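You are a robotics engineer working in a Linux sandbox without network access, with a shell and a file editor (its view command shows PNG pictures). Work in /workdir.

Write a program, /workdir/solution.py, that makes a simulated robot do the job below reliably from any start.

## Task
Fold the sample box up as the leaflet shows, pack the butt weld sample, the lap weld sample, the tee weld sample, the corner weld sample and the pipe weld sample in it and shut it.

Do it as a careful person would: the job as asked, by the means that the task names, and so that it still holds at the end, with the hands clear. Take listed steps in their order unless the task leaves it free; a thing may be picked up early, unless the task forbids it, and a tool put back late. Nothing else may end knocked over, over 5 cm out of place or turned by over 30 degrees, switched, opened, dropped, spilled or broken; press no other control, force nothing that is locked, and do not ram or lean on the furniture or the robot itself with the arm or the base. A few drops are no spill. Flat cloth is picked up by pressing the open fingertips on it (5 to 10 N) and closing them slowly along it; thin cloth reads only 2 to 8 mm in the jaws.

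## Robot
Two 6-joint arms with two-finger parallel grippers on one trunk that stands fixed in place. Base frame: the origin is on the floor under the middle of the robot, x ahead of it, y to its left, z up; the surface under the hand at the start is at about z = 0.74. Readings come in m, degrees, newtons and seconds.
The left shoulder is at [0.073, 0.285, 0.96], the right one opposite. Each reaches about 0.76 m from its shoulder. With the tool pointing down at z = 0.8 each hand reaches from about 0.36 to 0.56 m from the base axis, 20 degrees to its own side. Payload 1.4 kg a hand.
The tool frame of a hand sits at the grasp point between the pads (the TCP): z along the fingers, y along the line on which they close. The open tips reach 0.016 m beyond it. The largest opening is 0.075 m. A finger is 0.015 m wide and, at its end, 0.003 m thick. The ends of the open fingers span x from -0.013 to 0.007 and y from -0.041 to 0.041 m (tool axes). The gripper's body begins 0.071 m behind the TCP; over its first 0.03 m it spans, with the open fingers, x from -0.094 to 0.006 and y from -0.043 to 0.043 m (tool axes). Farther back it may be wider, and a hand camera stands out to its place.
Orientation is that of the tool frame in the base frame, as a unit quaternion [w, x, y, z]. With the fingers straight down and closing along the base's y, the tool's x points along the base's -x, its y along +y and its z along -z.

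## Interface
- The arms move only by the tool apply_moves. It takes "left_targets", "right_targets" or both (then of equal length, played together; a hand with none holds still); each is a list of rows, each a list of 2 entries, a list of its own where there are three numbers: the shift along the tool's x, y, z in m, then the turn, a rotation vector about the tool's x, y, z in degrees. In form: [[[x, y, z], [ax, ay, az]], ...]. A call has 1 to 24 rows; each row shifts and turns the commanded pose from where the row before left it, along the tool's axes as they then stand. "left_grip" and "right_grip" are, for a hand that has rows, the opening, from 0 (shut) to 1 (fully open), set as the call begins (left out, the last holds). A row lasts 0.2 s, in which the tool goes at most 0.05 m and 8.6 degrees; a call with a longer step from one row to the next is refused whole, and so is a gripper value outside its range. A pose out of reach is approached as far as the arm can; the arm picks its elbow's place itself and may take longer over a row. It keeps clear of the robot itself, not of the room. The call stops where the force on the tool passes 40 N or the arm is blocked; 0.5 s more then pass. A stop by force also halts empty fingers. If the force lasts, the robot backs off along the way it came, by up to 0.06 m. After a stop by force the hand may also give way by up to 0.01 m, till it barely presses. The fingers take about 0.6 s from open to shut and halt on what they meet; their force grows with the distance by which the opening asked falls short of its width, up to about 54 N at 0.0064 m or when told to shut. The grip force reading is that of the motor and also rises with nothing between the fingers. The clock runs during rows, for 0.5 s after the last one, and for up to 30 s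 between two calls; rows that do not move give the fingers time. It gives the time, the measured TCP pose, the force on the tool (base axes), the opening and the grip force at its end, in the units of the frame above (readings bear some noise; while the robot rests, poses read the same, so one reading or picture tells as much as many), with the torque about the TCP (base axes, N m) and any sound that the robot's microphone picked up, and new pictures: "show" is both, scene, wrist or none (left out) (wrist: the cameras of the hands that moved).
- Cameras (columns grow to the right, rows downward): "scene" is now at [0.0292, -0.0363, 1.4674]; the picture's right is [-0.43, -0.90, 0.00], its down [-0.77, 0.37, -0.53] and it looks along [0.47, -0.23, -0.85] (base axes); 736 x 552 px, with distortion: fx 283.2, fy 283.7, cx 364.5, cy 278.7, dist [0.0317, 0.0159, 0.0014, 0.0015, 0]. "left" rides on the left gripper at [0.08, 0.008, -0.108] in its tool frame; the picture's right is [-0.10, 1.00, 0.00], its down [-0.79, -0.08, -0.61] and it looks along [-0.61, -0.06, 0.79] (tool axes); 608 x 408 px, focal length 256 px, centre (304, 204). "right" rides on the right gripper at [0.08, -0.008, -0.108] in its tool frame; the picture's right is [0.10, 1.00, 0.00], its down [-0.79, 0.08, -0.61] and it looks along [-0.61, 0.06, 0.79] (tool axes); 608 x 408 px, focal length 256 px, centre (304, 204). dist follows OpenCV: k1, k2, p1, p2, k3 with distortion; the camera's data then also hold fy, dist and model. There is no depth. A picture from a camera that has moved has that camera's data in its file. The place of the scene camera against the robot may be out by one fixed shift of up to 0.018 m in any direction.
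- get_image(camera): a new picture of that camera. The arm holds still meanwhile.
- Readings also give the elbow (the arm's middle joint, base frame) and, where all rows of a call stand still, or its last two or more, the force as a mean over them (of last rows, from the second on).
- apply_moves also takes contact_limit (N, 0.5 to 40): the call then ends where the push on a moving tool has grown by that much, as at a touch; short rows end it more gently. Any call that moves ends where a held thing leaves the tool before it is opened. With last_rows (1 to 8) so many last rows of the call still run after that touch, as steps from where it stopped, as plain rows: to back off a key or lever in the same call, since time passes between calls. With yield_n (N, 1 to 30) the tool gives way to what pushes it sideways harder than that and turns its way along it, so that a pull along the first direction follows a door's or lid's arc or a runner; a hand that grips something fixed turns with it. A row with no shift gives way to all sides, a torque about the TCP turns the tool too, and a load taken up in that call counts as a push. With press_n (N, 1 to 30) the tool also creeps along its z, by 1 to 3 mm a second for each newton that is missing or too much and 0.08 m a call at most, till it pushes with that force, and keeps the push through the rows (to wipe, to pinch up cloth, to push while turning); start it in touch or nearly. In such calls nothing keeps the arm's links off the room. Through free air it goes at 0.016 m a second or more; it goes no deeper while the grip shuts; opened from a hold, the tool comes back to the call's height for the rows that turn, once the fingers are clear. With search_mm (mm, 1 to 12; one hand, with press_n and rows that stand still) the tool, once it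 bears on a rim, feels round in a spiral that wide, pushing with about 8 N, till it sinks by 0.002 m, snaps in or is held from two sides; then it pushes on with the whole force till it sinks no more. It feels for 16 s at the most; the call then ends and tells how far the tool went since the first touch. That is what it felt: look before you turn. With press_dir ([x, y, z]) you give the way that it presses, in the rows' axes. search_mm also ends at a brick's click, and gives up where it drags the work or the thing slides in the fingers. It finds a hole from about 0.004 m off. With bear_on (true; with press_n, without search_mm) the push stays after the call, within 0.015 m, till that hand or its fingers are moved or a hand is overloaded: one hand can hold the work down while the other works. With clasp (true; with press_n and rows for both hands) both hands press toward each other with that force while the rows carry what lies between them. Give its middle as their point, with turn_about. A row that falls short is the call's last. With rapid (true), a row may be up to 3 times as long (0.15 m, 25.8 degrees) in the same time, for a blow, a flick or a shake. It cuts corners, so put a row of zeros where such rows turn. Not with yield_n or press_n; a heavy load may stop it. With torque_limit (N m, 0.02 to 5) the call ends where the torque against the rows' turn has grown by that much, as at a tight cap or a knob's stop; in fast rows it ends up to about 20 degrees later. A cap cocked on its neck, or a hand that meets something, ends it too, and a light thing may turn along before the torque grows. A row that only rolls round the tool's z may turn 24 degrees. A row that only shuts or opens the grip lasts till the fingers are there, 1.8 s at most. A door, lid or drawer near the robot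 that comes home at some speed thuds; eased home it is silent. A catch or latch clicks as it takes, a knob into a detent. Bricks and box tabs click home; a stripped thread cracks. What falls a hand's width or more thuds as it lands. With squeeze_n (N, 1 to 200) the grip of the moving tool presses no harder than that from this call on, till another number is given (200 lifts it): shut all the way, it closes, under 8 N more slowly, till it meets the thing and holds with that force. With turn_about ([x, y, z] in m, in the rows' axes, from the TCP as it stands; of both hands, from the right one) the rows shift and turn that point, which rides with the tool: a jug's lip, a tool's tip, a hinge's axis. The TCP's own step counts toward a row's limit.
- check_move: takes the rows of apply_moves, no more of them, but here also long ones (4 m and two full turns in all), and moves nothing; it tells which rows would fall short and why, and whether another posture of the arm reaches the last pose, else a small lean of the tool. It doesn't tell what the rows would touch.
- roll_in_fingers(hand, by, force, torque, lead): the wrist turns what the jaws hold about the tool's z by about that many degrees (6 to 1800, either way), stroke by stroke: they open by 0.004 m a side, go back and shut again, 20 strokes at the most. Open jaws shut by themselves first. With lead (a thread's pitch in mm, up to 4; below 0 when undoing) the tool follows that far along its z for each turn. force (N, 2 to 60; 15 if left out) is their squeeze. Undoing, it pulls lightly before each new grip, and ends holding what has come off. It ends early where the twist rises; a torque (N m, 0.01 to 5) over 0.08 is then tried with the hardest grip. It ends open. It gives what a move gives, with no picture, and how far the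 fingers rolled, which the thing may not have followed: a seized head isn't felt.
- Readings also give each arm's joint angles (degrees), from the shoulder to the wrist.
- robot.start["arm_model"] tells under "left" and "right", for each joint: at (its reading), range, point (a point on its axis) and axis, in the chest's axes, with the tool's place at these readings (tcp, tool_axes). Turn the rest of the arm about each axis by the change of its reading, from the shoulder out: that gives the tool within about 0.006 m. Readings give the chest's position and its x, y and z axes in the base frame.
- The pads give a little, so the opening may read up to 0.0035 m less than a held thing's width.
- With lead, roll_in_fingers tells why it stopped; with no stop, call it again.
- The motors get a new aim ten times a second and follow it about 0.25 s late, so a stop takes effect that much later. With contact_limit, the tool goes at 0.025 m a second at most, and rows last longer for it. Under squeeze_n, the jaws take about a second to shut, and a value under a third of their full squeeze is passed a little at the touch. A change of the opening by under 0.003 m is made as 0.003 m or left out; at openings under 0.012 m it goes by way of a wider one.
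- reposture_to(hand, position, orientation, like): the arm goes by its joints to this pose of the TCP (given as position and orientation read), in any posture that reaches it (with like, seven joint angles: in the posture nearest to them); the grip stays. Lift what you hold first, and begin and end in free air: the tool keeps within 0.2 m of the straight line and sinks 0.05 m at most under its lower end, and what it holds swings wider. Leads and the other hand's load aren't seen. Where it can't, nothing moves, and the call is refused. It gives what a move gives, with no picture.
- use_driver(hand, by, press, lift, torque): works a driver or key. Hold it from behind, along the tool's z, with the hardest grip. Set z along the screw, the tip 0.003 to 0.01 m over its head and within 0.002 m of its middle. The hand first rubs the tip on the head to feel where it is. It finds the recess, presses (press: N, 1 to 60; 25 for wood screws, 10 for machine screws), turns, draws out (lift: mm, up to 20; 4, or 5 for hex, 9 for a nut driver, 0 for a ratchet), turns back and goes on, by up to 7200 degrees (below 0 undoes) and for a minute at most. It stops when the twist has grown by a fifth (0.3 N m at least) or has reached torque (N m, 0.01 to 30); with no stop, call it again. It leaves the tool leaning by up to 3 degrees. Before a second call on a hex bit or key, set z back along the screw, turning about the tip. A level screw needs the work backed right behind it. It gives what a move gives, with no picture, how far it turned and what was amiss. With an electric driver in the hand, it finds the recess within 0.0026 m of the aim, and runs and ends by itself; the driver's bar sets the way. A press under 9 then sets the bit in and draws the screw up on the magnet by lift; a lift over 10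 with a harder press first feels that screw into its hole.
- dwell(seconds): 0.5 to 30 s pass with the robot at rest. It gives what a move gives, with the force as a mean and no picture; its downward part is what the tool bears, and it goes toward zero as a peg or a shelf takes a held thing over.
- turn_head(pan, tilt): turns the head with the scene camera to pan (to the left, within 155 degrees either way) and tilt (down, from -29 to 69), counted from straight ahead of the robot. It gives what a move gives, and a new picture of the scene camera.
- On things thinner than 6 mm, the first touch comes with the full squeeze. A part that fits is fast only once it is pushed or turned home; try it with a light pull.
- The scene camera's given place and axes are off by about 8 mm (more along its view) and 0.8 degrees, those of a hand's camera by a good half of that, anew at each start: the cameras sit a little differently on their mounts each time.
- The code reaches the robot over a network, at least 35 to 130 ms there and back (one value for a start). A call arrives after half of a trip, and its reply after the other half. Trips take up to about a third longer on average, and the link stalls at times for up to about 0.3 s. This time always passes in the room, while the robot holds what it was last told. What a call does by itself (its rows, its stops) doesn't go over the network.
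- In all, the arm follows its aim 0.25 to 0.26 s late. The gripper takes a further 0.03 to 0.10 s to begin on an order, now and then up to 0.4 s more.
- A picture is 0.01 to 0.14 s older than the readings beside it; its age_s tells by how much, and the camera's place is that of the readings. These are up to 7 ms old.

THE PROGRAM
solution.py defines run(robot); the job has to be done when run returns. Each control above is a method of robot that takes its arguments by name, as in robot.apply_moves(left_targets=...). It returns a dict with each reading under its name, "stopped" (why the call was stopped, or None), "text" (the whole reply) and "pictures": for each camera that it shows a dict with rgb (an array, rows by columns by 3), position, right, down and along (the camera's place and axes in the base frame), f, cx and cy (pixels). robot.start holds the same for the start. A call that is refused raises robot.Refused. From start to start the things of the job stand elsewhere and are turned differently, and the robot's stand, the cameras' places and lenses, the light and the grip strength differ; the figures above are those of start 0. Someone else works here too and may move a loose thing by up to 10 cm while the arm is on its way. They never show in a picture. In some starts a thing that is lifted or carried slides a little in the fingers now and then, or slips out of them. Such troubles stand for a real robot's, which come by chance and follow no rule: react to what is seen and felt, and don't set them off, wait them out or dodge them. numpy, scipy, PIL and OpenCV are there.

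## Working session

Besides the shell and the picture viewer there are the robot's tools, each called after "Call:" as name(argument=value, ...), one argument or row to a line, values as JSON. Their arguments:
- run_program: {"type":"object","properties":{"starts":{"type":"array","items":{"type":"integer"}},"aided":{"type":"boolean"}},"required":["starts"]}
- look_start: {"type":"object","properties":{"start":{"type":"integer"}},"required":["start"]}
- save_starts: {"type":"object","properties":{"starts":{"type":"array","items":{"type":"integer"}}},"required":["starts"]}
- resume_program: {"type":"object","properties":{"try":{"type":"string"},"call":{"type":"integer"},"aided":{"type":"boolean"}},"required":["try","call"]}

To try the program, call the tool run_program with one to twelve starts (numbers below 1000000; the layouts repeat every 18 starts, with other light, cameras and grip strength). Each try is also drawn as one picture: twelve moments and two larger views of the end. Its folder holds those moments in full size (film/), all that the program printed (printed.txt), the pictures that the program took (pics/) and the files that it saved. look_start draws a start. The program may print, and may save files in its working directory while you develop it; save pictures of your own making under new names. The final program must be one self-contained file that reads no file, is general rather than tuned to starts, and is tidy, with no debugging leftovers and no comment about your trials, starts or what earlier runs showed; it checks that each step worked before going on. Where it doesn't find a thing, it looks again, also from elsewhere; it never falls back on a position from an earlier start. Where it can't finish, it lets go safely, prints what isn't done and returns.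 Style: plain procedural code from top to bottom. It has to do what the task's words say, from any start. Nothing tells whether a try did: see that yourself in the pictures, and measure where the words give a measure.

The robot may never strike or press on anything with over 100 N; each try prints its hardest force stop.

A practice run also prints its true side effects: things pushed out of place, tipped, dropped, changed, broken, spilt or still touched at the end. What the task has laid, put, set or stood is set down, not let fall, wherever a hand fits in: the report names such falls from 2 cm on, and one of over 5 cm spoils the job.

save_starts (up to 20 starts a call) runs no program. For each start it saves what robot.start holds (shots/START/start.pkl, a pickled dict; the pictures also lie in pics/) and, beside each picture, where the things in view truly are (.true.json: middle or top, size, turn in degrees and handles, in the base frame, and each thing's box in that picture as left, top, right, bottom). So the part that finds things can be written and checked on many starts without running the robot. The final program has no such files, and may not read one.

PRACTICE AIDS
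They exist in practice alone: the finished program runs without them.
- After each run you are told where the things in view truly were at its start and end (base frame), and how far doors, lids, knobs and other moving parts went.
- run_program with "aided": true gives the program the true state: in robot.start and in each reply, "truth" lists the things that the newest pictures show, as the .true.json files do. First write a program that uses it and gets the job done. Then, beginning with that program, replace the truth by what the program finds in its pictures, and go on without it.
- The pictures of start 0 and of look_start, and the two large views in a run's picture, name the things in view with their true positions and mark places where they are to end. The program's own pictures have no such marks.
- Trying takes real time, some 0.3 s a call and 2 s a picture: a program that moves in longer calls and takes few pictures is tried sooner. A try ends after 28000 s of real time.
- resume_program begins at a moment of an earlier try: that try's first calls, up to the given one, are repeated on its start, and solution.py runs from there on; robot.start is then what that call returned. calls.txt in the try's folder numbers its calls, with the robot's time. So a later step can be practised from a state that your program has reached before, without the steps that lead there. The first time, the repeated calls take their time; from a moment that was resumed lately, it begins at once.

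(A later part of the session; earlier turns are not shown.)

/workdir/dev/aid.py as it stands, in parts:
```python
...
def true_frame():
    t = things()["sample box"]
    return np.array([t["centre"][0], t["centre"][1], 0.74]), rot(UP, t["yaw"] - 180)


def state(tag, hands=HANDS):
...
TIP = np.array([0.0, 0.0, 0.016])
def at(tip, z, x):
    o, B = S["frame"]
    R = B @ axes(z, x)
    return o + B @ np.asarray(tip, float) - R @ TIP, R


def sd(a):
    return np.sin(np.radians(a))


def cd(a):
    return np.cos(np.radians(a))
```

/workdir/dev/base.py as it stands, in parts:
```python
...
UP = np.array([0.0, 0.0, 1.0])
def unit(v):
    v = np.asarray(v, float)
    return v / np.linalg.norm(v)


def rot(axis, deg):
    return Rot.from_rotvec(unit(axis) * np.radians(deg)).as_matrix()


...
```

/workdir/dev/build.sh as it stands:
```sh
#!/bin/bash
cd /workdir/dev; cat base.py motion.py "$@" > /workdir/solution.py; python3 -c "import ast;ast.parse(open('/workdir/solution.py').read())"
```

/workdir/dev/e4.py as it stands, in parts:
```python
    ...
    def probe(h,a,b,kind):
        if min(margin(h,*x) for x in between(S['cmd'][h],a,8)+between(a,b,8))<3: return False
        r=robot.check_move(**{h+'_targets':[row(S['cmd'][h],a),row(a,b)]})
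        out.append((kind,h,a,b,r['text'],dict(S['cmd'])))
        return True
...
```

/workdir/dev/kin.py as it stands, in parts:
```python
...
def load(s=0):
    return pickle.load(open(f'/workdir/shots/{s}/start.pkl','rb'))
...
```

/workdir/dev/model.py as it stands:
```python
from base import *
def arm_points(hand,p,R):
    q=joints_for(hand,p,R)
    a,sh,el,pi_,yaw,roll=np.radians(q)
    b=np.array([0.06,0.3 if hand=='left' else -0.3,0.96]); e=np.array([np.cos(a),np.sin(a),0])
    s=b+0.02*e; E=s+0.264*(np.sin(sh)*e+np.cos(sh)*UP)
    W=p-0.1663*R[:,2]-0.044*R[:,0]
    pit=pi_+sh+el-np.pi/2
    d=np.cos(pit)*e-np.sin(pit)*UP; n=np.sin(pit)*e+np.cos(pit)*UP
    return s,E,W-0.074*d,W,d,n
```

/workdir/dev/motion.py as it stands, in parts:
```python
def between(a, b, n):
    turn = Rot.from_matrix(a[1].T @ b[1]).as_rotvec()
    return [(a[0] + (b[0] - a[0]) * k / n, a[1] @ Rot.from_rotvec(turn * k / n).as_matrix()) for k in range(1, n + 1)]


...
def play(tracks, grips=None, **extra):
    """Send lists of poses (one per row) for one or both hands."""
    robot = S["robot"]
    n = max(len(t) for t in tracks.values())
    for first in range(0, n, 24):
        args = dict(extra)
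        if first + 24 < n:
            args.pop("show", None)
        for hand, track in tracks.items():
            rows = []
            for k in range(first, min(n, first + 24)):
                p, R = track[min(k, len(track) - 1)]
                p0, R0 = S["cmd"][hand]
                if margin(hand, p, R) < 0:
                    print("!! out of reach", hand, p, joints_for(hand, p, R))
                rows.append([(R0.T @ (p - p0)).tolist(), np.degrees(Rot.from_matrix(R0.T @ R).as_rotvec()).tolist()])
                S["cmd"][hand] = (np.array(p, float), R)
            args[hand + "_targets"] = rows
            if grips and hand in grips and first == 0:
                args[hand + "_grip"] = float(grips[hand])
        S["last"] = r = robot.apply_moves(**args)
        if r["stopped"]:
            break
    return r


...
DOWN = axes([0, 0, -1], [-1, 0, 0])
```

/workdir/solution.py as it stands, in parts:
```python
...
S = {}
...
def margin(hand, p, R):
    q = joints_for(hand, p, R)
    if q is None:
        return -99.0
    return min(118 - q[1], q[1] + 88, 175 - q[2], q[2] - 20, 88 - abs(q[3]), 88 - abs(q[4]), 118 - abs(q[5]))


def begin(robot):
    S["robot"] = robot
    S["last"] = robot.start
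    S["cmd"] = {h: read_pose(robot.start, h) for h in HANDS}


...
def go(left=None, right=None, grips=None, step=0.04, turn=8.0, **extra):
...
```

View /workdir/v/a.png

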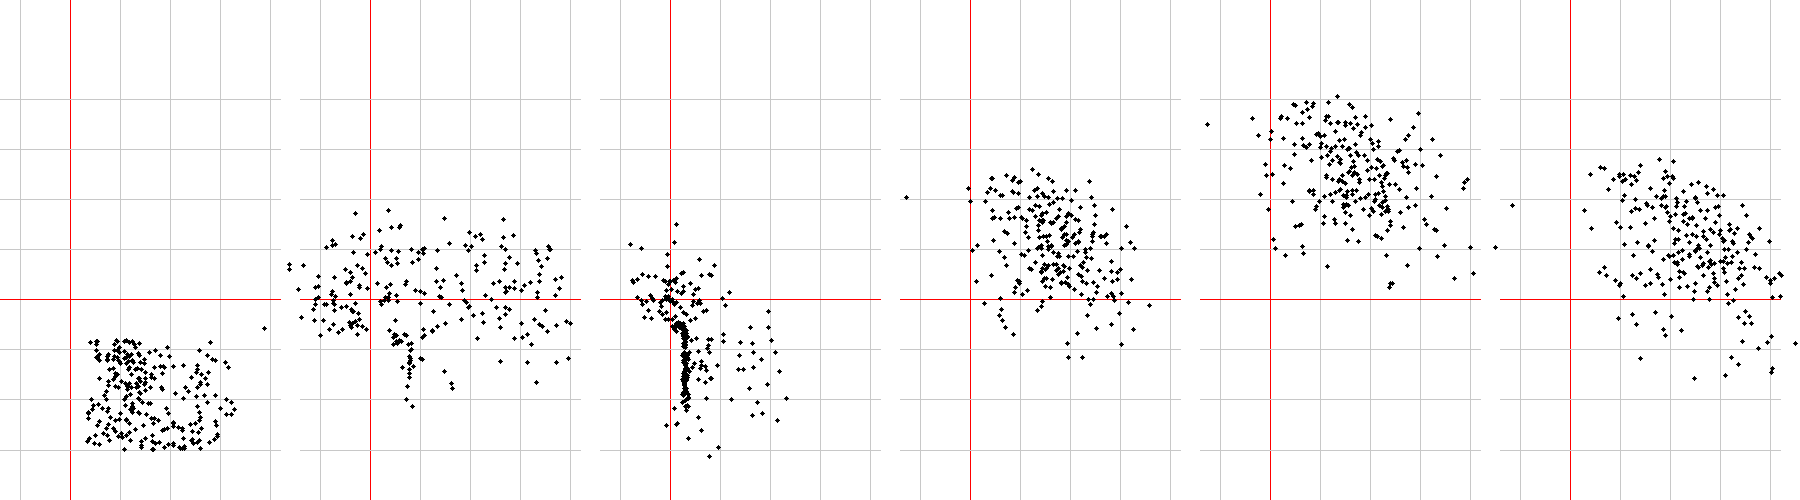

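```bash
cd /workdir/dev; cat >> model.py <<'EOF'

from scipy.spatial.distance import cdist
def _finger(sign,w):
    pts=[]
    for z,x0,t in [(0.016,-0.009,0.003),(0.006,-0.019,0.005),(-0.004,-0.029,0.0075),(-0.014,-0.039,0.010),(-0.024,-0.048,0.013),(-0.034,-0.058,0.016),(-0.044,-0.07,0.02),(-0.055,-0.092,0.026),(-0.071,-0.092,0.026)]:
        for x in np.linspace(x0,0.005,max(2,int((0.005-x0)/0.01)+1)):
            for y in (0,t): pts.append([x,sign*(w/2+y),z,0])
    return pts
def hand_cloud(hand,p,R,w=0.075):
    pts=_finger(1,w)+_finger(-1,w)
    for z in (-0.075,-0.095):
        for x in np.linspace(-0.094,0.006,9):
            for y in np.linspace(-0.047,0.047,9): pts.append([x,y,z,0])
    for z in np.arange(-0.11,-0.2,-0.02): pts.append([-0.044,0,z,0.03])
    s=0.008 if hand=='left' else -0.008
    pts.append([0.08,s,-0.108,0.022])
    for x in np.arange(-0.01,0.07,0.012): pts.append([x,s*(x+0.044)/0.124,-0.108,0.006])
    pts=np.array(pts); pts[:,:3]=p+pts[:,:3]@R.T
    sh,E,P,W,d,n=arm_points(hand,p,R)
    ex=[np.r_[W+n*t,0.032] for t in (0.0,0.03,0.055)]+[np.r_[P,0.04],np.r_[(P+W)/2+0.03*n,0.035]]
    ex+=[np.r_[P+(E-P)*t,0.04] for t in np.linspace(0.1,1,8)]
    return np.vstack([pts,ex])
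def gap(a,b):
    D=cdist(a[:,:3],b[:,:3])-a[:,3:]-b[:,3]
    return D.min(),np.unravel_index(D.argmin(),D.shape)
def body_gap(c):
    dx=c[:,0]-0.15; dz=c[:,2]-0.86
    return (np.where((dx>0)&(dz>0),np.hypot(dx,dz),np.maximum(dx,dz))-c[:,3]).min()
EOF
cat > t.py <<'EOF'
from model import *
import pickle,re
o=pickle.load(open('/workdir/runs/007_start2/probe.pkl','rb'))
G=[];B=[]
for kind,h,a,b,text,cmd in o:
    m=re.search(r'row (\d): (.*?); short by ([\d.]+) m',text)
    if not m or m.group(1)!='2': continue
    p=b[0]+unit(a[0]-b[0])*float(m.group(3)); R=b[1]
    c=hand_cloud(h,p,R)
    if 'body' in m.group(2): B.append(body_gap(c))
    elif 'other' in m.group(2):
        g,k=gap(c,hand_cloud('left',*cmd['left'])); G.append((g,*k))
G=np.array(G); print(len(c))
print(np.percentile(B,[0,5,25,50,75,95,100]),np.percentile(G[:,0],[0,5,25,50,75,95,100]))
print(G[np.argsort(G[:,0])][[0,1,2,3,4,5,-8,-7,-6,-5,-4,-3,-2,-1]])
EOF
python3 t.py
```

```text
408
[-0.0179 -0.0058  0.0084  0.0127  0.0146  0.0175  0.0217] [-0.0341 -0.0167  0.      0.0033  0.011   0.0264  0.0384]
[[ -0.0341 382.     387.    ]
 [ -0.0247 382.     387.    ]
 [ -0.0244 382.     207.    ]
 [ -0.024  382.     201.    ]
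 [ -0.0236  73.     382.    ]
 [ -0.0234 398.     403.    ]
 [  0.0303 397.     397.    ]
 [  0.0306 397.     397.    ]
 [  0.0333 397.     397.    ]
 [  0.0345 397.     397.    ]
 [  0.0373 397.     397.    ]
 [  0.0375  71.     318.    ]
 [  0.0381 397.     397.    ]
 [  0.0384 399.     397.    ]]
```

```bash
cd /workdir/dev; sed -i 's/ex=\[np.r_\[W+n\*t,0.032\] for t in (0.0,0.03,0.055)\]/ex=[np.r_[W+n*t,r] for t,r in ((0.0,0.032),(0.03,0.036),(0.055,0.042))]/' model.py
cat > dry.py <<'EOF'
import sys,pickle,json,importlib.util,numpy as np
import model
spec=importlib.util.spec_from_file_location('sol','/workdir/solution.py'); m=importlib.util.module_from_spec(spec); spec.loader.exec_module(m)
s=int(sys.argv[1])
W={'left':0.075,'right':0.075}
class R:
    start=pickle.load(open(f'/workdir/shots/{s}/start.pkl','rb'))
    start['truth']=json.load(open(f'/workdir/shots/{s}/pics/000_scene.true.json'))['things']
    n=0
    def __getattr__(self,n):
        def f(**k):
            self.n+=1
            for h in W:
                if h+'_grip' in k: W[h]=0.075*k[h+'_grip']
                p,Rm=m.S['cmd'][h]; x,y,z,w=m.Rot.from_matrix(Rm).as_quat()
                self.start[h+'_position']=list(p); self.start[h+'_orientation']=[w,x,y,z]
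            if all(m.margin(h,*m.S['cmd'][h])>-50 for h in W):
                c={h:model.hand_cloud(h,*m.S['cmd'][h],W[h]) for h in W}
                g,kk=model.gap(c['left'],c['right']); b=[model.body_gap(c[h]) for h in W]
                if g<0.02 or min(b)<0.018: print('call',self.n,'arm gap',round(g,3),kk,'body',np.round(b,3))
            return self.start
        return f
m.state=lambda *a,**k: None
m.run(R())
EOF
cat > e3.py <<'EOF'


def run(robot):
    begin(robot)
    S['frame']=true_frame()
    D=[0,0,-1]
    Z=[-sd(10),0,-cd(10)]
    X=[-0.3,-1,0]
    go(left=at([0.1,0.05,0.12],D,[0,1,0]), right=at([0.02,-0.2,0.1],D,X),grips={'left':0,'right':0}); state('a')
    go(right=at([0.02,-0.2,0.02],D,X),left=at([0.148,0.02,0.04],Z,[0,1,0]),show='both'); state('b')
    go(right=at([0.02,-0.2,-0.05],D,X),step=0.01); state('r',['right'])
    go(left=at([0.148,0.02,-0.013],Z,[0,1,0]),step=0.005); state('l',['left'])
    for u in (0.135,0.125,0.115):
        go(left=at([u,0.02,-0.002],Z,[0,1,0]),step=0.005); state('l',['left'])
    go(left=S['cmd']['left'],show='both')
    for z in (0.01,0.02,0.03,0.04):
        go(left=at([0.115,0.02,z],Z,[0,1,0]),step=0.005); state('l',['left'])
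    go(left=S['cmd']['left'],show='both')
EOF
./build.sh aid.py e3.py; python3 dry.py 1
```

```text
call 6 arm gap 0.015 (np.int64(301), np.int64(397)) body [0.22  0.074]
call 7 arm gap 0.008 (np.int64(301), np.int64(397)) body [0.21  0.074]
call 8 arm gap 0.008 (np.int64(301), np.int64(397)) body [0.21  0.074]
call 9 arm gap 0.005 (np.int64(301), np.int64(397)) body [0.21  0.074]
call 10 arm gap 0.005 (np.int64(220), np.int64(397)) body [0.21  0.074]
call 11 arm gap 0.003 (np.int64(220), np.int64(397)) body [0.211 0.074]
call 12 arm gap 0.003 (np.int64(220), np.int64(397)) body [0.211 0.074]
call 13 arm gap 0.003 (np.int64(220), np.int64(397)) body [0.211 0.074]
```

Call:
run_program(
  starts=[1],
  aided=true,
)

```text
start 1: the program ran to its end; ended at 20 s after 13 calls; force stops 0; side effects: lab box lid is still touched; picture: runs/008_start1/film.png
truly, at the start (base frame, m): sample box middle [0.29, 0.193, 0.741], turned 170.0 degrees; butt weld sample middle [0.601, -0.318, 0.754], turned -21.0 degrees; sample box inside top [0.29, 0.191, 0.743], turned 170.0 degrees; lap weld sample middle [0.341, -0.248, 0.748], turned 13.0 degrees; tee weld sample middle [0.567, -0.23, 0.762], turned 55.0 degrees; corner weld sample middle [0.27, -0.306, 0.752], turned 3.0 degrees; pipe weld sample middle [0.478, -0.154, 0.752], turned 86.0 degrees; sample box lid middle [0.256, 0.0, 0.741], turned to -0.0 degrees (shut 90.0, open 0.0); sample box back wall middle [0.273, 0.094, 0.741], turned to -0.0 degrees (shut 90.0, open 0.0); sample box left lid wing middle [0.361, -0.022, 0.741], turned to 0.0 degrees (shut 90.0, open 0.0); sample box left back ear middle [0.389, 0.074, 0.741], turned to 0.0 degrees (shut 90.0, open 0.0); sample box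 lid flap middle [0.24, -0.09, 0.741], turned to 0.0 degrees (shut 90.0, open 0.0); sample box left side middle [0.407, 0.172, 0.741], turned to -0.0 degrees (shut 90.0, open 0.0); sample box right side middle [0.174, 0.214, 0.741], turned to -0.0 degrees (shut 90.0, open 0.0); locking pin middle [0.488, 0.225, 0.769], turned 0.0 degrees; sample box front wall middle [0.308, 0.292, 0.741], turned to -0.0 degrees (shut 90.0, open 0.0)
truly, at the end (base frame, m): sample box middle [0.29, 0.193, 0.742], turned 170.0 degrees; sample box inside top [0.29, 0.191, 0.743], turned 170.0 degrees; sample box lid middle [0.256, 0.0, 0.741], turned to 0.0 degrees (shut 90.0, open 0.0); sample box left side middle [0.407, 0.172, 0.742], turned to 1.0 degrees (shut 90.0, open 0.0); locking pin middle [0.488, 0.225, 0.769], turned 0.0 degrees; sample box left front ear middle [0.424, 0.271, 0.742], turned to -0.0 degrees (shut 90.0, open 0.0); sample box left lid wing middle [0.361, -0.022, 0.741], turned to 0.2 degrees (shut 90.0, open 0.0); sample box back wall middle [0.273, 0.094, 0.741], turned to -0.1 degrees (shut 90.0, open 0.0); sample box lid flap middle [0.24, -0.09, 0.741], turned to 0.1 degrees (shut 90.0, open 0.0); sample box right lid wing middle [0.15, 0.016, 0.742], turned to 0.1 degrees (shut 90.0, open 0.0); sample box left back ear middle [0.389, 0.074, 0.742], turned to 0.6 degrees (shut 90.0, open 0.0); sample box front wall middle [0.308, 0.292, 0.742], turned to 0.1 degrees (shut 90.0, open 0.0); near case catch middle [0.55, 0.147, 0.77], turned to 50.0 degrees (shut 0.0, open 50.0); sample box wall top middle [0.313, 0.322, 0.742], turned to -0.1 degrees (shut 90.0, open 0.0); sample box right back ear middle [0.157, 0.115, 0.742], turned to 0.7 degrees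 (shut 90.0, open 0.0); sample box inner wall middle [0.319, 0.351, 0.742], turned to -0.0 degrees (shut 90.0, open 0.0)
truly, parts that move: sample box lid turns from 90 (shut) to 0 (open) degrees: -0 at the start, -0 to 3.4 on the way, 0 at the end; sample box back wall turns from 90 (shut) to 0 (open) degrees: -0 at the start, -0.1 to 0.5 on the way, -0.1 at the end; sample box left lid wing turns from 90 (shut) to 0 (open) degrees: 0 at the start, 0 to 0.2 on the way, 0.2 at the end; sample box left back ear turns from 90 (shut) to 0 (open) degrees: 0 at the start, 0 to 0.6 on the way, 0.6 at the end; sample box lid flap turns from 90 (shut) to 0 (open) degrees: 0 at the start, 0 to 0.1 on the way, 0.1 at the end; sample box left side turns from 90 (shut) to 0 (open) degrees: -0 at the start, -0 to 2.5 on the way, 1 at the end; sample box right side turns from 90 (shut) to 0 (open) degrees: -0 at the start, -0 to -0 on the way, -0 at the end; sample box front wall turns from 90 (shut) to 0 (open) degrees: -0 at the start, -0 to 0.1 on the way, 0.1 at the end
1.8] F=[-0.7 -1.4 -1.2] w=0.0 m=31
[b] t=4.4 box=[0.29, 0.193, 0.741] yaw=170.0 tilt=0 | bw=-0  lbe=0  lfe=-0  llw=0  ls=-0  lid=-0  lf=0  ncc=50  rbe=0  rlw=0
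      l tip=[155.1  24.8  41. ] cmd=[148.  20.  40.] rot=[-0.1 -2.3 -0.2] F=[-1.4 -0.1 -1.7] w=0.0 m=26
      r tip=[  18.9 -200.7   28.6] cmd=[  20. -200.   20.] rot=[-0.3  0.7 -0.8] F=[ 0.4 -0.2 -0.2] w=0.0 m=45
[r] t=6.8 box=[0.29, 0.193, 0.742] yaw=170.0 tilt=0 | bw=-0  lbe=0  lfe=0  llw=0  ls=0  lid=0  lf=0  ncc=50  rbe=-0  rlw=0
      r tip=[  19.9 -195.2    4.3] cmd=[  20. -200.  -50.] rot=[-0.1  0.5 -0.6] F=[-1.9 -3.4 28.1] w=0.0 m=56
[l] t=9.6 box=[0.29, 0.193, 0.742] yaw=170.0 tilt=0 | bw=-0  lbe=0  lfe=0  llw=0  ls=0  lid=0  lf=0  ncc=50  rbe=-0  rlw=0
      l tip=[154.3  23.5  -0.5] cmd=[148.  20. -13.] rot=[ 0.1 -1.1 -0.2] F=[ 0.6 -0.4  1.5] w=0.0 m=34
[l] t=11.0 box=[0.29, 0.193, 0.742] yaw=170.0 tilt=0 | bw=-0  lbe=0  lfe=0  llw=0  ls=0  lid=0  lf=0  ncc=50  rbe=-0  rlw=0
      l tip=[151.7  23.4  -1.3] cmd=[135.  20.  -2.] rot=[ 0.1 -2.6 -0.3] F=[3.6 0.1 2.3] w=0.0 m=35
[l] t=12.2 box=[0.29, 0.193, 0.742] yaw=170.0 tilt=0 | bw=-0  lbe=0  lfe=0  llw=0  ls=0  lid=0  lf=0  ncc=50  rbe=-0  rlw=0
      l tip=[145.   22.9  -1.3] cmd=[125.  20.  -2.] rot=[-0.1 -3.4 -0.6] F=[3.6 0.  1.1] w=0.0 m=37
[l] t=13.3 box=[0.29, 0.193, 0.742] yaw=170.0 tilt=0 | bw=-0  lbe=0  lfe=0  llw=0  ls=-0  lid=0  lf=0  ncc=50  rbe=-0  rlw=0
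      l tip=[144.9  22.3  -1. ] cmd=[115.  20.  -2.] rot=[-0.1 -5.3 -0.6] F=[5.8 0.3 0.7] w=0.0 m=39
[l] t=15.3 box=[0.29, 0.193, 0.744] yaw=170.0 tilt=1 | bw=-0  fw=-0  iw=-0  lbe=0  lfe=0  llw=0  ls=1  lid=1  lf=0  ncc=50  rbe=0  rlw=0  wt=-0
      l tip=[144.9  22.3   3.8] cmd=[115.  20.  10.] rot=[-0.1 -5.8 -0.6] F=[ 4.9  0.7 -0.6] w=0.0 m=37
[l] t=16.5 box=[0.29, 0.193, 0.75] yaw=170.0 tilt=4 | bw=0  fw=-0  iw=-0  lbe=1  lfe=0  llw=0  ls=2  lid=3  lf=0  ncc=50  rbe=1  rlw=0  wt=-0
      l tip=[144.7  21.7  12.3] cmd=[115.  20.  20.] rot=[-0.3 -5.9 -0.8] F=[ 4.7  0.5 -2.4] w=0.0 m=35
[l] t=17.8 box=[0.29, 0.193, 0.742] yaw=170.0 tilt=0 | bw=-0  fw=0  iw=-0  lbe=1  lfe=-0  llw=0  ls=1  lid=0  lf=0  ncc=50  rbe=1  rlw=0  wt=-0
      l tip=[114.9  24.   20.9] cmd=[115.  20.  30.] rot=[ 0.5  0.4 -0.3] F=[ 1.4  0.9 -0.4] w=0.0 m=33
[l] t=19.0 box=[0.29, 0.193, 0.742] yaw=170.0 tilt=0 | bw=-0  fw=0  iw=-0  lbe=1  lfe=-0  llw=0  ls=1  lid=0  lf=0  ncc=50  rbe=1  rlw=0  wt=-0
      l tip=[110.6  24.9  29.8] cmd=[115.  20.  40.] rot=[ 0.6  1.1 -0.3] F=[ 0.5  0.3 -1. ] w=0.0 m=32
```

```bash
cd /workdir/dev; cat > e3.py <<'EOF'


def run(robot):
    begin(robot)
    S['frame']=true_frame()
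    D=[0,0,-1]
    Z=[-sd(20),0,-cd(20)]
    ZR=[0.1,sd(30),-cd(30)]
    X=[0,-1,0]
    XL=[0,1,0]
    go(left=at([0.13,0.06,0.12],D,XL), right=at([0.0,-0.2,0.12],D,X),grips={'left':0,'right':0}); state('a')
    go(right=at([0.0,-0.06,0.03],ZR,X),left=at([0.146,0.05,0.04],Z,XL),show='both'); state('b')
    go(right=at([0.0,-0.06,-0.03],ZR,X),step=0.01); state('r',['right'])
    go(left=at([0.146,0.05,-0.013],Z,XL),step=0.005); state('l',['left'])
    go(left=at([0.118,0.05,-0.002],Z,XL),step=0.005); state('l',['left'])
    for u,z in ((0.118,0.012),(0.118,0.022),(0.115,0.03),(0.105,0.035),(0.095,0.038),(0.085,0.038),(0.08,0.038)):
        go(left=at([u,0.05,z],Z,XL),step=0.005); state('l',['left'])
    go(left=S['cmd']['left'],show='both')
    go(left=at([0.15,0.05,0.04],Z,XL),step=0.01,show='both'); state('l',['left'])
EOF
./build.sh aid.py e3.py; python3 dry.py 1
```

```text
(no output)
```

Call:
run_program(
  starts=[1],
  aided=true,
)

```text
start 1: the program ran to its end; ended at 23 s after 14 calls; force stops 0; side effects: lab box is still touched; picture: runs/009_start1/film.png
truly, at the start (base frame, m): sample box middle [0.29, 0.193, 0.741], turned 170.0 degrees; butt weld sample middle [0.601, -0.318, 0.754], turned -21.0 degrees; sample box inside top [0.29, 0.191, 0.743], turned 170.0 degrees; lap weld sample middle [0.341, -0.248, 0.748], turned 13.0 degrees; tee weld sample middle [0.567, -0.23, 0.762], turned 55.0 degrees; corner weld sample middle [0.27, -0.306, 0.752], turned 3.0 degrees; pipe weld sample middle [0.478, -0.154, 0.752], turned 86.0 degrees; sample box lid middle [0.256, 0.0, 0.741], turned to -0.0 degrees (shut 90.0, open 0.0); sample box back wall middle [0.273, 0.094, 0.741], turned to -0.0 degrees (shut 90.0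, open 0.0); sample box left lid wing middle [0.361, -0.022, 0.741], turned to 0.0 degrees (shut 90.0, open 0.0); sample box left back ear middle [0.389, 0.074, 0.741], turned to 0.0 degrees (shut 90.0, open 0.0); sample box lid flap middle [0.24, -0.09, 0.741], turned to 0.0 degrees (shut 90.0, open 0.0); sample box left side middle [0.407, 0.172, 0.741], turned to -0.0 degrees (shut 90.0, open 0.0); sample box right side middle [0.174, 0.214, 0.741], turned to -0.0 degrees (shut 90.0, open 0.0); locking pin middle [0.488, 0.225, 0.769], turned 0.0 degrees; sample box front wall middle [0.308, 0.292, 0.741], turned to -0.0 degrees (shut 90.0, open 0.0)
truly, at the end (base frame, m): sample box middle [0.294, 0.211, 0.741], turned 172.0 degrees; butt weld sample middle [0.601, -0.318, 0.754], turned -21.0 degrees; sample box inside top [0.293, 0.21, 0.743], turned 172.0 degrees; tee weld sample middle [0.567, -0.23, 0.762], turned 55.0 degrees; sample box back wall middle [0.28, 0.111, 0.741], turned to 0.1 degrees (shut 90.0, open 0.0); locking pin middle [0.488, 0.225, 0.769], turned 0.0 degrees; sample box left side middle [0.411, 0.195, 0.741], turned to 0.0 degrees (shut 90.0, open 0.0); sample box left front ear middle [0.424, 0.295, 0.742], turned to 0.0 degrees (shut 90.0, open 0.0); near case catch middle [0.55, 0.147, 0.77], turned to 50.0 degrees (shut 0.0, open 50.0); sample box left back ear middle [0.397, 0.096, 0.742], turned to 0.1 degrees (shut 90.0, open 0.0); sample box right back ear middle [0.163, 0.128, 0.742], turned to 0.1 degrees (shut 90.0, open 0.0); sample box lid middle [0.267, 0.017, 0.742], turned to -0.0 degrees (shut 90.0, open 0.0); sample box right side middle [0.177, 0.227, 0.742], turned to 0.1 degrees (shut 90.0, open 0.0); sample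 box front wall middle [0.307, 0.311, 0.742], turned to 0.1 degrees (shut 90.0, open 0.0); sample box left lid wing middle [0.373, -0.001, 0.742], turned to 0.0 degrees (shut 90.0, open 0.0); sample box right lid wing middle [0.161, 0.028, 0.742], turned to -0.0 degrees (shut 90.0, open 0.0)
truly, parts that move: sample box lid turns from 90 (shut) to 0 (open) degrees: -0 at the start, -0.1 to -0 on the way, -0 at the end; sample box back wall turns from 90 (shut) to 0 (open) degrees: -0 at the start, -0 to 0.1 on the way, 0.1 at the end; sample box left lid wing turns from 90 (shut) to 0 (open) degrees: 0 at the start, 0 to 0 on the way, 0 at the end; sample box left back ear turns from 90 (shut) to 0 (open) degrees: 0 at the start, 0 to 0.1 on the way, 0.1 at the end; sample box lid flap turns from 90 (shut) to 0 (open) degrees: 0 at the start, 0 to 0 on the way, 0 at the end; sample box left side turns from 90 (shut) to 0 (open) degrees: -0 at the start, -0 to 0.1 on the way, 0 at the end; sample box right side turns from 90 (shut) to 0 (open) degrees: -0 at the start, -0 to 0.1 on the way, 0.1 at the end; sample box front wall turns from 90 (shut) to 0 (open) degrees: -0 at the start, -0 to 0.1 on the way, 0.1 at the end
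 0.5] w=0.0 m=75
[r] t=7.0 box=[0.296, 0.204, 0.741] yaw=170.0 tilt=0 | bw=0  fw=0  lbe=0  lfe=-0  ls=0  lid=-0  ncc=50  rbe=0  rlw=0  rs=0
      r tip=[ 10.4 -43.9   5.3] cmd=[ -0. -60. -30.] rot=[ 3.3 -1.8 -0.3] F=[-1.9 -6.  13.9] w=0.0 m=69
[l] t=9.8 box=[0.297, 0.206, 0.741] yaw=170.0 tilt=0 | bw=0  fw=0  lbe=0  lfe=-0  ls=0  lid=-0  ncc=50  rbe=0  rlw=-0  rs=0
      l tip=[150.5  50.4  -0.6] cmd=[146.  50. -13.] rot=[ 0.8 -1.2  0.1] F=[0.4 0.2 1.2] w=0.0 m=18
[l] t=11.8 box=[0.297, 0.206, 0.741] yaw=170.0 tilt=0 | bw=0  fw=0  lbe=0  lfe=-0  ls=0  lid=-0  ncc=50  rbe=0  rlw=-0  rs=0
      l tip=[148.1  48.7  -2.4] cmd=[118.  50.  -2.] rot=[-0.1 -6.1 -0.5] F=[ 5.6 -0.4  2.4] w=0.0 m=23
[l] t=13.0 box=[0.293, 0.211, 0.742] yaw=172.0 tilt=0 | bw=0  fw=0  lbe=0  lfe=0  ls=0  lid=-0  ncc=50  rbe=0  rlw=0  rs=0
      l tip=[140.6  50.4   1.3] cmd=[118.  50.  12.] rot=[ 0.1 -4.6 -0.5] F=[ 2.8 -1.2  4.9] w=0.0 m=21
[l] t=14.3 box=[0.293, 0.211, 0.741] yaw=172.0 tilt=0 | bw=0  fw=0  lbe=0  lfe=0  ls=0  lid=-0  ncc=50  rbe=0  rs=0  wt=-0
      l tip=[116.7  52.3  10.9] cmd=[118.  50.  22.] rot=[ 0.4  0.6 -0.5] F=[ 0.4  0.2 -1.7] w=0.0 m=19
[l] t=15.3 box=[0.293, 0.211, 0.741] yaw=172.0 tilt=0 | bw=0  fw=0  lbe=0  lfe=0  ls=0  lid=-0  ncc=50  rbe=0  rs=0  wt=-0
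      l tip=[118.1  51.7  21.3] cmd=[115.  50.  30.] rot=[ 0.3 -0.2 -0.5] F=[ 1.8  0.  -0.4] w=0.0 m=19
[l] t=16.5 box=[0.293, 0.211, 0.741] yaw=172.0 tilt=0 | bw=0  fw=0  lbe=0  lfe=0  ls=0  lid=-0  ncc=50  rbe=0  rs=0  wt=-0
      l tip=[102.2  53.5  28.9] cmd=[105.  50.  35.] rot=[ 0.5  1.2 -0.5] F=[ 1.7 -0.7 -0.4] w=0.0 m=20
[l] t=17.7 box=[0.294, 0.211, 0.741] yaw=172.0 tilt=0 | bw=0  fw=0  iw=-0  lbe=0  lfe=0  ls=0  lid=-0  rbe=0  rs=0  wt=-0
      l tip=[90.9 54.7 32.3] cmd=[95. 50. 38.] rot=[ 0.6  1.6 -0.4] F=[ 1.4 -0.1 -0.2] w=0.0 m=21
[l] t=18.8 box=[0.294, 0.211, 0.741] yaw=172.0 tilt=0 | bw=0  fw=0  iw=-0  lbe=0  lfe=0  ls=0  lid=-0  rbe=0  rs=0  wt=-0
      l tip=[79.9 55.1 32.6] cmd=[85. 50. 38.] rot=[ 0.6  1.7 -0.3] F=[ 2.  -0.  -0.4] w=0.0 m=23
[l] t=19.6 box=[0.294, 0.211, 0.741] yaw=172.0 tilt=0 | bw=0  fw=0  iw=-0  lbe=0  lfe=0  ls=0  lid=-0  rbe=0  rs=0  wt=-0
      l tip=[74.5 54.4 33.2] cmd=[80. 50. 38.] rot=[ 0.6  1.7 -0.3] F=[ 1.9  0.4 -0.9] w=0.0 m=24
[l] t=22.6 box=[0.294, 0.211, 0.741] yaw=172.0 tilt=0 | bw=0  cl=-0  fw=0  lbe=0  lfe=0  ls=0  lid=-0  ncc=50  rbe=0  rlw=-0  rs=0
      l tip=[153.1  47.3  44.2] cmd=[150.  50.  40.] rot=[ 0.1 -2.   0. ] F=[-2.6 -0.3  0.3] w=0.0 m=9
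```

```bash
cd /workdir/dev; python3 - <<'EOF'
s=open('motion.py').read()
s=s.replace("""        S["last"] = r = robot.apply_moves(**args)
""","""        S["last"] = r = robot.apply_moves(**args)
        S.setdefault("log", []).append((dict(S["cmd"]), {k: v for k, v in r.items() if k != "pictures"}, list(tracks)))
""")
open('motion.py','w').write(s)
EOF
cat > e4.py <<'EOF'


def run(robot):
    import pickle
    begin(robot)
    S['frame']=(np.array([0,0,0.74]),np.eye(3))
    rng=np.random.default_rng(1)
    go(left=([0.3,0.36,0.9],DOWN),right=([0.33,-0.2,0.9],DOWN),grips={'left':0,'right':0})
    def rnd(c,y):
        while True:
            t=rng.uniform(0,35); a=rng.uniform(0,360); b=rng.uniform(-90,90)
            R=rot([np.cos(np.radians(a)),np.sin(np.radians(a)),0],t)@rot(UP,b)@DOWN
            p=np.array([0.36,y,0.88])+rng.uniform(-1,1,3)*[0.06,0.06,0.03]
            if min(margin(c,*x) for x in between(S['cmd'][c],(p,R),8))>8: return p,R
    for k in range(25):
        go(left=rnd('left',0.3),right=rnd('right',-0.2))
        go(left=S['cmd']['left'],right=S['cmd']['right'])
    n=len(S['log'])
    go(right=([0.33,-0.3,0.9],DOWN))
    for c,R in [([0.33,0.38,0.74],DOWN),([0.38,0.33,0.74],rot([0,1,0],-25)@rot(UP,-80)@DOWN),([0.3,0.42,0.74],rot([1,0,0],25)@rot(UP,40)@DOWN)]:
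        c=np.array(c)-R@TIP
        go(left=(c+[0,0,0.06],R))
        for d in [(0,0,0),(0,0,-15),(0,0,-30),(0,0,-45),(20,0,-45),(-20,0,-45),(0,20,-45),(0,-20,-45),(0,0,-30),(0,0,-15),(0,0,0),(0,0,60)]:
            go(left=(c+np.array(d)/1000,R),step=0.01)
    pickle.dump((n,S['log']),open('log.pkl','wb'))
EOF
./build.sh aid.py e4.py; python3 dry.py 10; rm -f log.pkl
```

```text
(no output)
```

Call:
run_program(
  starts=[10,0],
)

```text
start 10: the program ran to its end; ended at 143 s after 91 calls; force stops 2, the hardest at 44 N; side effects: none; picture: runs/010_start10/film.png
truly, at the start (base frame, m): sample box middle [0.32, -0.027, 0.741], turned 173.0 degrees; butt weld sample middle [0.618, -0.307, 0.748], turned -95.0 degrees; sample box inside top [0.32, -0.029, 0.743], turned 173.0 degrees; lap weld sample middle [0.495, -0.292, 0.748], turned 45.0 degrees; tee weld sample middle [0.462, -0.428, 0.762], turned 9.0 degrees; corner weld sample middle [0.564, -0.423, 0.762], turned 59.0 degrees; pipe weld sample middle [0.44, -0.493, 0.757], turned 63.0 degrees; sample box right side middle [0.203, -0.013, 0.741], turned to -0.0 degrees (shut 90.0, open 0.0); sample box lid flap middle [0.286, -0.313, 0.741], turned to 0.0 degrees (shut 90.0, open 0.0); sample box back wall middle [0.308, -0.128, 0.741], turned to -0.0 degrees (shut 90.0, open 0.0); sample box right back ear middle [0.191, -0.113, 0.741], turned to 0.0 degrees (shut 90.0, open 0.0); sample box front wall middle [0.332, 0.073, 0.741], turned to -0.0 degrees (shut 90.0, open 0.0); sample box right front ear middle [0.215, 0.086, 0.741], turned to -0.0 degrees (shut 90.0, open 0.0); sample box wall top middle [0.336, 0.102, 0.741], turned to -0.0 degrees (shut 90.0, open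 0.0); sample box lid middle [0.297, -0.222, 0.741], turned to -0.0 degrees (shut 90.0, open 0.0); sample box left side middle [0.438, -0.042, 0.741], turned to -0.0 degrees (shut 90.0, open 0.0)
truly, at the end (base frame, m): sample box middle [0.32, -0.027, 0.741], turned 173.0 degrees; butt weld sample middle [0.618, -0.307, 0.748], turned -95.0 degrees; sample box inside top [0.32, -0.029, 0.743], turned 173.0 degrees; lap weld sample middle [0.495, -0.292, 0.748], turned 45.0 degrees; tee weld sample middle [0.462, -0.428, 0.762], turned 9.0 degrees; corner weld sample middle [0.564, -0.423, 0.762], turned 59.0 degrees; pipe weld sample middle [0.44, -0.493, 0.757], turned 63.0 degrees; sample box lid flap middle [0.286, -0.313, 0.741], turned to 0.0 degrees (shut 90.0, open 0.0); sample box lid middle [0.297, -0.222, 0.741], turned to -0.0 degrees (shut 90.0, open 0.0); sample box left lid wing middle [0.403, -0.238, 0.741], turned to 0.0 degrees (shut 90.0, open 0.0); sample box right lid wing middle [0.19, -0.213, 0.741], turned to 0.0 degrees (shut 90.0, open 0.0); sample box back wall middle [0.308, -0.128, 0.741], turned to -0.0 degrees (shut 90.0, open 0.0); stop pin middle [0.5, 0.384, 0.774], turned -90.0 degrees; stop pin middle [0.5, 0.44, 0.774], turned -90.0 degrees; sample box left back ear middle [0.426, -0.141, 0.741], turned to 0.0 degrees (shut 90.0, open 0.0); stop pin middle [0.5, 0.496, 0.774], turned -90.0 degrees
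truly, parts that move: sample box right side turns from 90 (shut) to 0 (open) degrees: -0 at the start, -0 to -0 on the way, -0 at the end; sample box lid flap turns from 90 (shut) to 0 (open) degrees: 0 at the start, 0 to 0 on the way, 0 at the end; sample box back wall turns from 90 (shut) to 0 (open) degrees: -0 at the start, -0 to -0 on the way, -0 at the end; sample box right back ear turns from 90 (shut) to 0 (open) degrees: 0 at the start, 0 to 0 on the way, 0 at the end; sample box front wall turns from 90 (shut) to 0 (open) degrees: -0 at the start, -0 to -0 on the way, -0 at the end; sample box right front ear turns from 90 (shut) to 0 (open) degrees: -0 at the start, -0 to -0 on the way, -0 at the end; sample box wall top turns from 90 (shut) to 0 (open) degrees: -0 at the start, -0 to -0 on the way, -0 at the end; sample box lid turns from 90 (shut) to 0 (open) degrees: -0 at the start, -0 to -0 on the way, -0 at the end

start 0: the program ran to its end; ended at 139 s after 91 calls; force stops 2, the hardest at 49 N; side effects: none; picture: runs/010_start0/film.png
truly, at the start (base frame, m): sample box middle [0.34, -0.038, 0.741], turned 155.0 degrees; butt weld sample middle [0.723, -0.484, 0.748], turned -42.0 degrees; sample box inside top [0.34, -0.04, 0.743], turned 155.0 degrees; lap weld sample middle [0.331, -0.57, 0.748], turned -30.0 degrees; tee weld sample middle [0.303, -0.447, 0.752], turned -143.0 degrees; corner weld sample middle [0.612, -0.419, 0.752], turned 144.0 degrees; pipe weld sample middle [0.527, -0.523, 0.762], turned -166.0 degrees; sample box right side middle [0.234, 0.012, 0.741], turned to -0.0 degrees (shut 90.0, open 0.0); sample box right back ear middle [0.191, -0.078, 0.741], turned to 0.0 degrees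 (shut 90.0, open 0.0); sample box back wall middle [0.297, -0.129, 0.741], turned to -0.0 degrees (shut 90.0, open 0.0); sample box right front ear middle [0.276, 0.102, 0.741], turned to -0.0 degrees (shut 90.0, open 0.0); sample box front wall middle [0.383, 0.053, 0.741], turned to -0.0 degrees (shut 90.0, open 0.0); sample box wall top middle [0.396, 0.08, 0.741], turned to -0.0 degrees (shut 90.0, open 0.0); sample box inner wall middle [0.409, 0.106, 0.741], turned to -0.0 degrees (shut 90.0, open 0.0); sample box left side middle [0.447, -0.089, 0.741], turned to -0.0 degrees (shut 90.0, open 0.0); sample box right lid wing middle [0.158, -0.173, 0.741], turned to 0.0 degrees (shut 90.0, open 0.0)
truly, at the end (base frame, m): sample box middle [0.34, -0.038, 0.741], turned 155.0 degrees; butt weld sample middle [0.723, -0.484, 0.748], turned -42.0 degrees; sample box inside top [0.34, -0.04, 0.743], turned 155.0 degrees; lap weld sample middle [0.331, -0.57, 0.748], turned -30.0 degrees; tee weld sample middle [0.303, -0.447, 0.752], turned -143.0 degrees; corner weld sample middle [0.612, -0.419, 0.752], turned 144.0 degrees; pipe weld sample middle [0.527, -0.523, 0.762], turned -166.0 degrees; sample box left lid wing middle [0.352, -0.265, 0.741], turned to 0.0 degrees (shut 90.0, open 0.0); sample box lid middle [0.257, -0.216, 0.741], turned to -0.0 degrees (shut 90.0, open 0.0); sample box lid flap middle [0.218, -0.298, 0.741], turned to 0.0 degrees (shut 90.0, open 0.0); sample box left back ear middle [0.404, -0.179, 0.741], turned to 0.0 degrees (shut 90.0, open 0.0); stop pin middle [0.5, 0.396, 0.774], turned -90.0 degrees; stop pin middle [0.5, 0.34, 0.774], turned -90.0 degrees; sample box back wall middle [0.297, -0.129, 0.741], turned to -0.0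 degrees (shut 90.0, open 0.0); stop pin middle [0.5, 0.284, 0.774], turned -90.0 degrees; sample box right lid wing middle [0.158, -0.173, 0.741], turned to 0.0 degrees (shut 90.0, open 0.0)
truly, parts that move: sample box right side turns from 90 (shut) to 0 (open) degrees: -0 at the start, -0 to -0 on the way, -0 at the end; sample box right back ear turns from 90 (shut) to 0 (open) degrees: 0 at the start, 0 to 0 on the way, 0 at the end; sample box back wall turns from 90 (shut) to 0 (open) degrees: -0 at the start, -0 to -0 on the way, -0 at the end; sample box right front ear turns from 90 (shut) to 0 (open) degrees: -0 at the start, -0 to -0 on the way, -0 at the end; sample box front wall turns from 90 (shut) to 0 (open) degrees: -0 at the start, -0 to -0 on the way, -0 at the end; sample box wall top turns from 90 (shut) to 0 (open) degrees: -0 at the start, -0 to -0 on the way, -0 at the end; sample box inner wall turns from 90 (shut) to 0 (open) degrees: -0 at the start, -0 to -0 on the way, -0 at the end; sample box left side turns from 90 (shut) to 0 (open) degrees: -0 at the start, -0 to -0 on the way, -0 at the end
```

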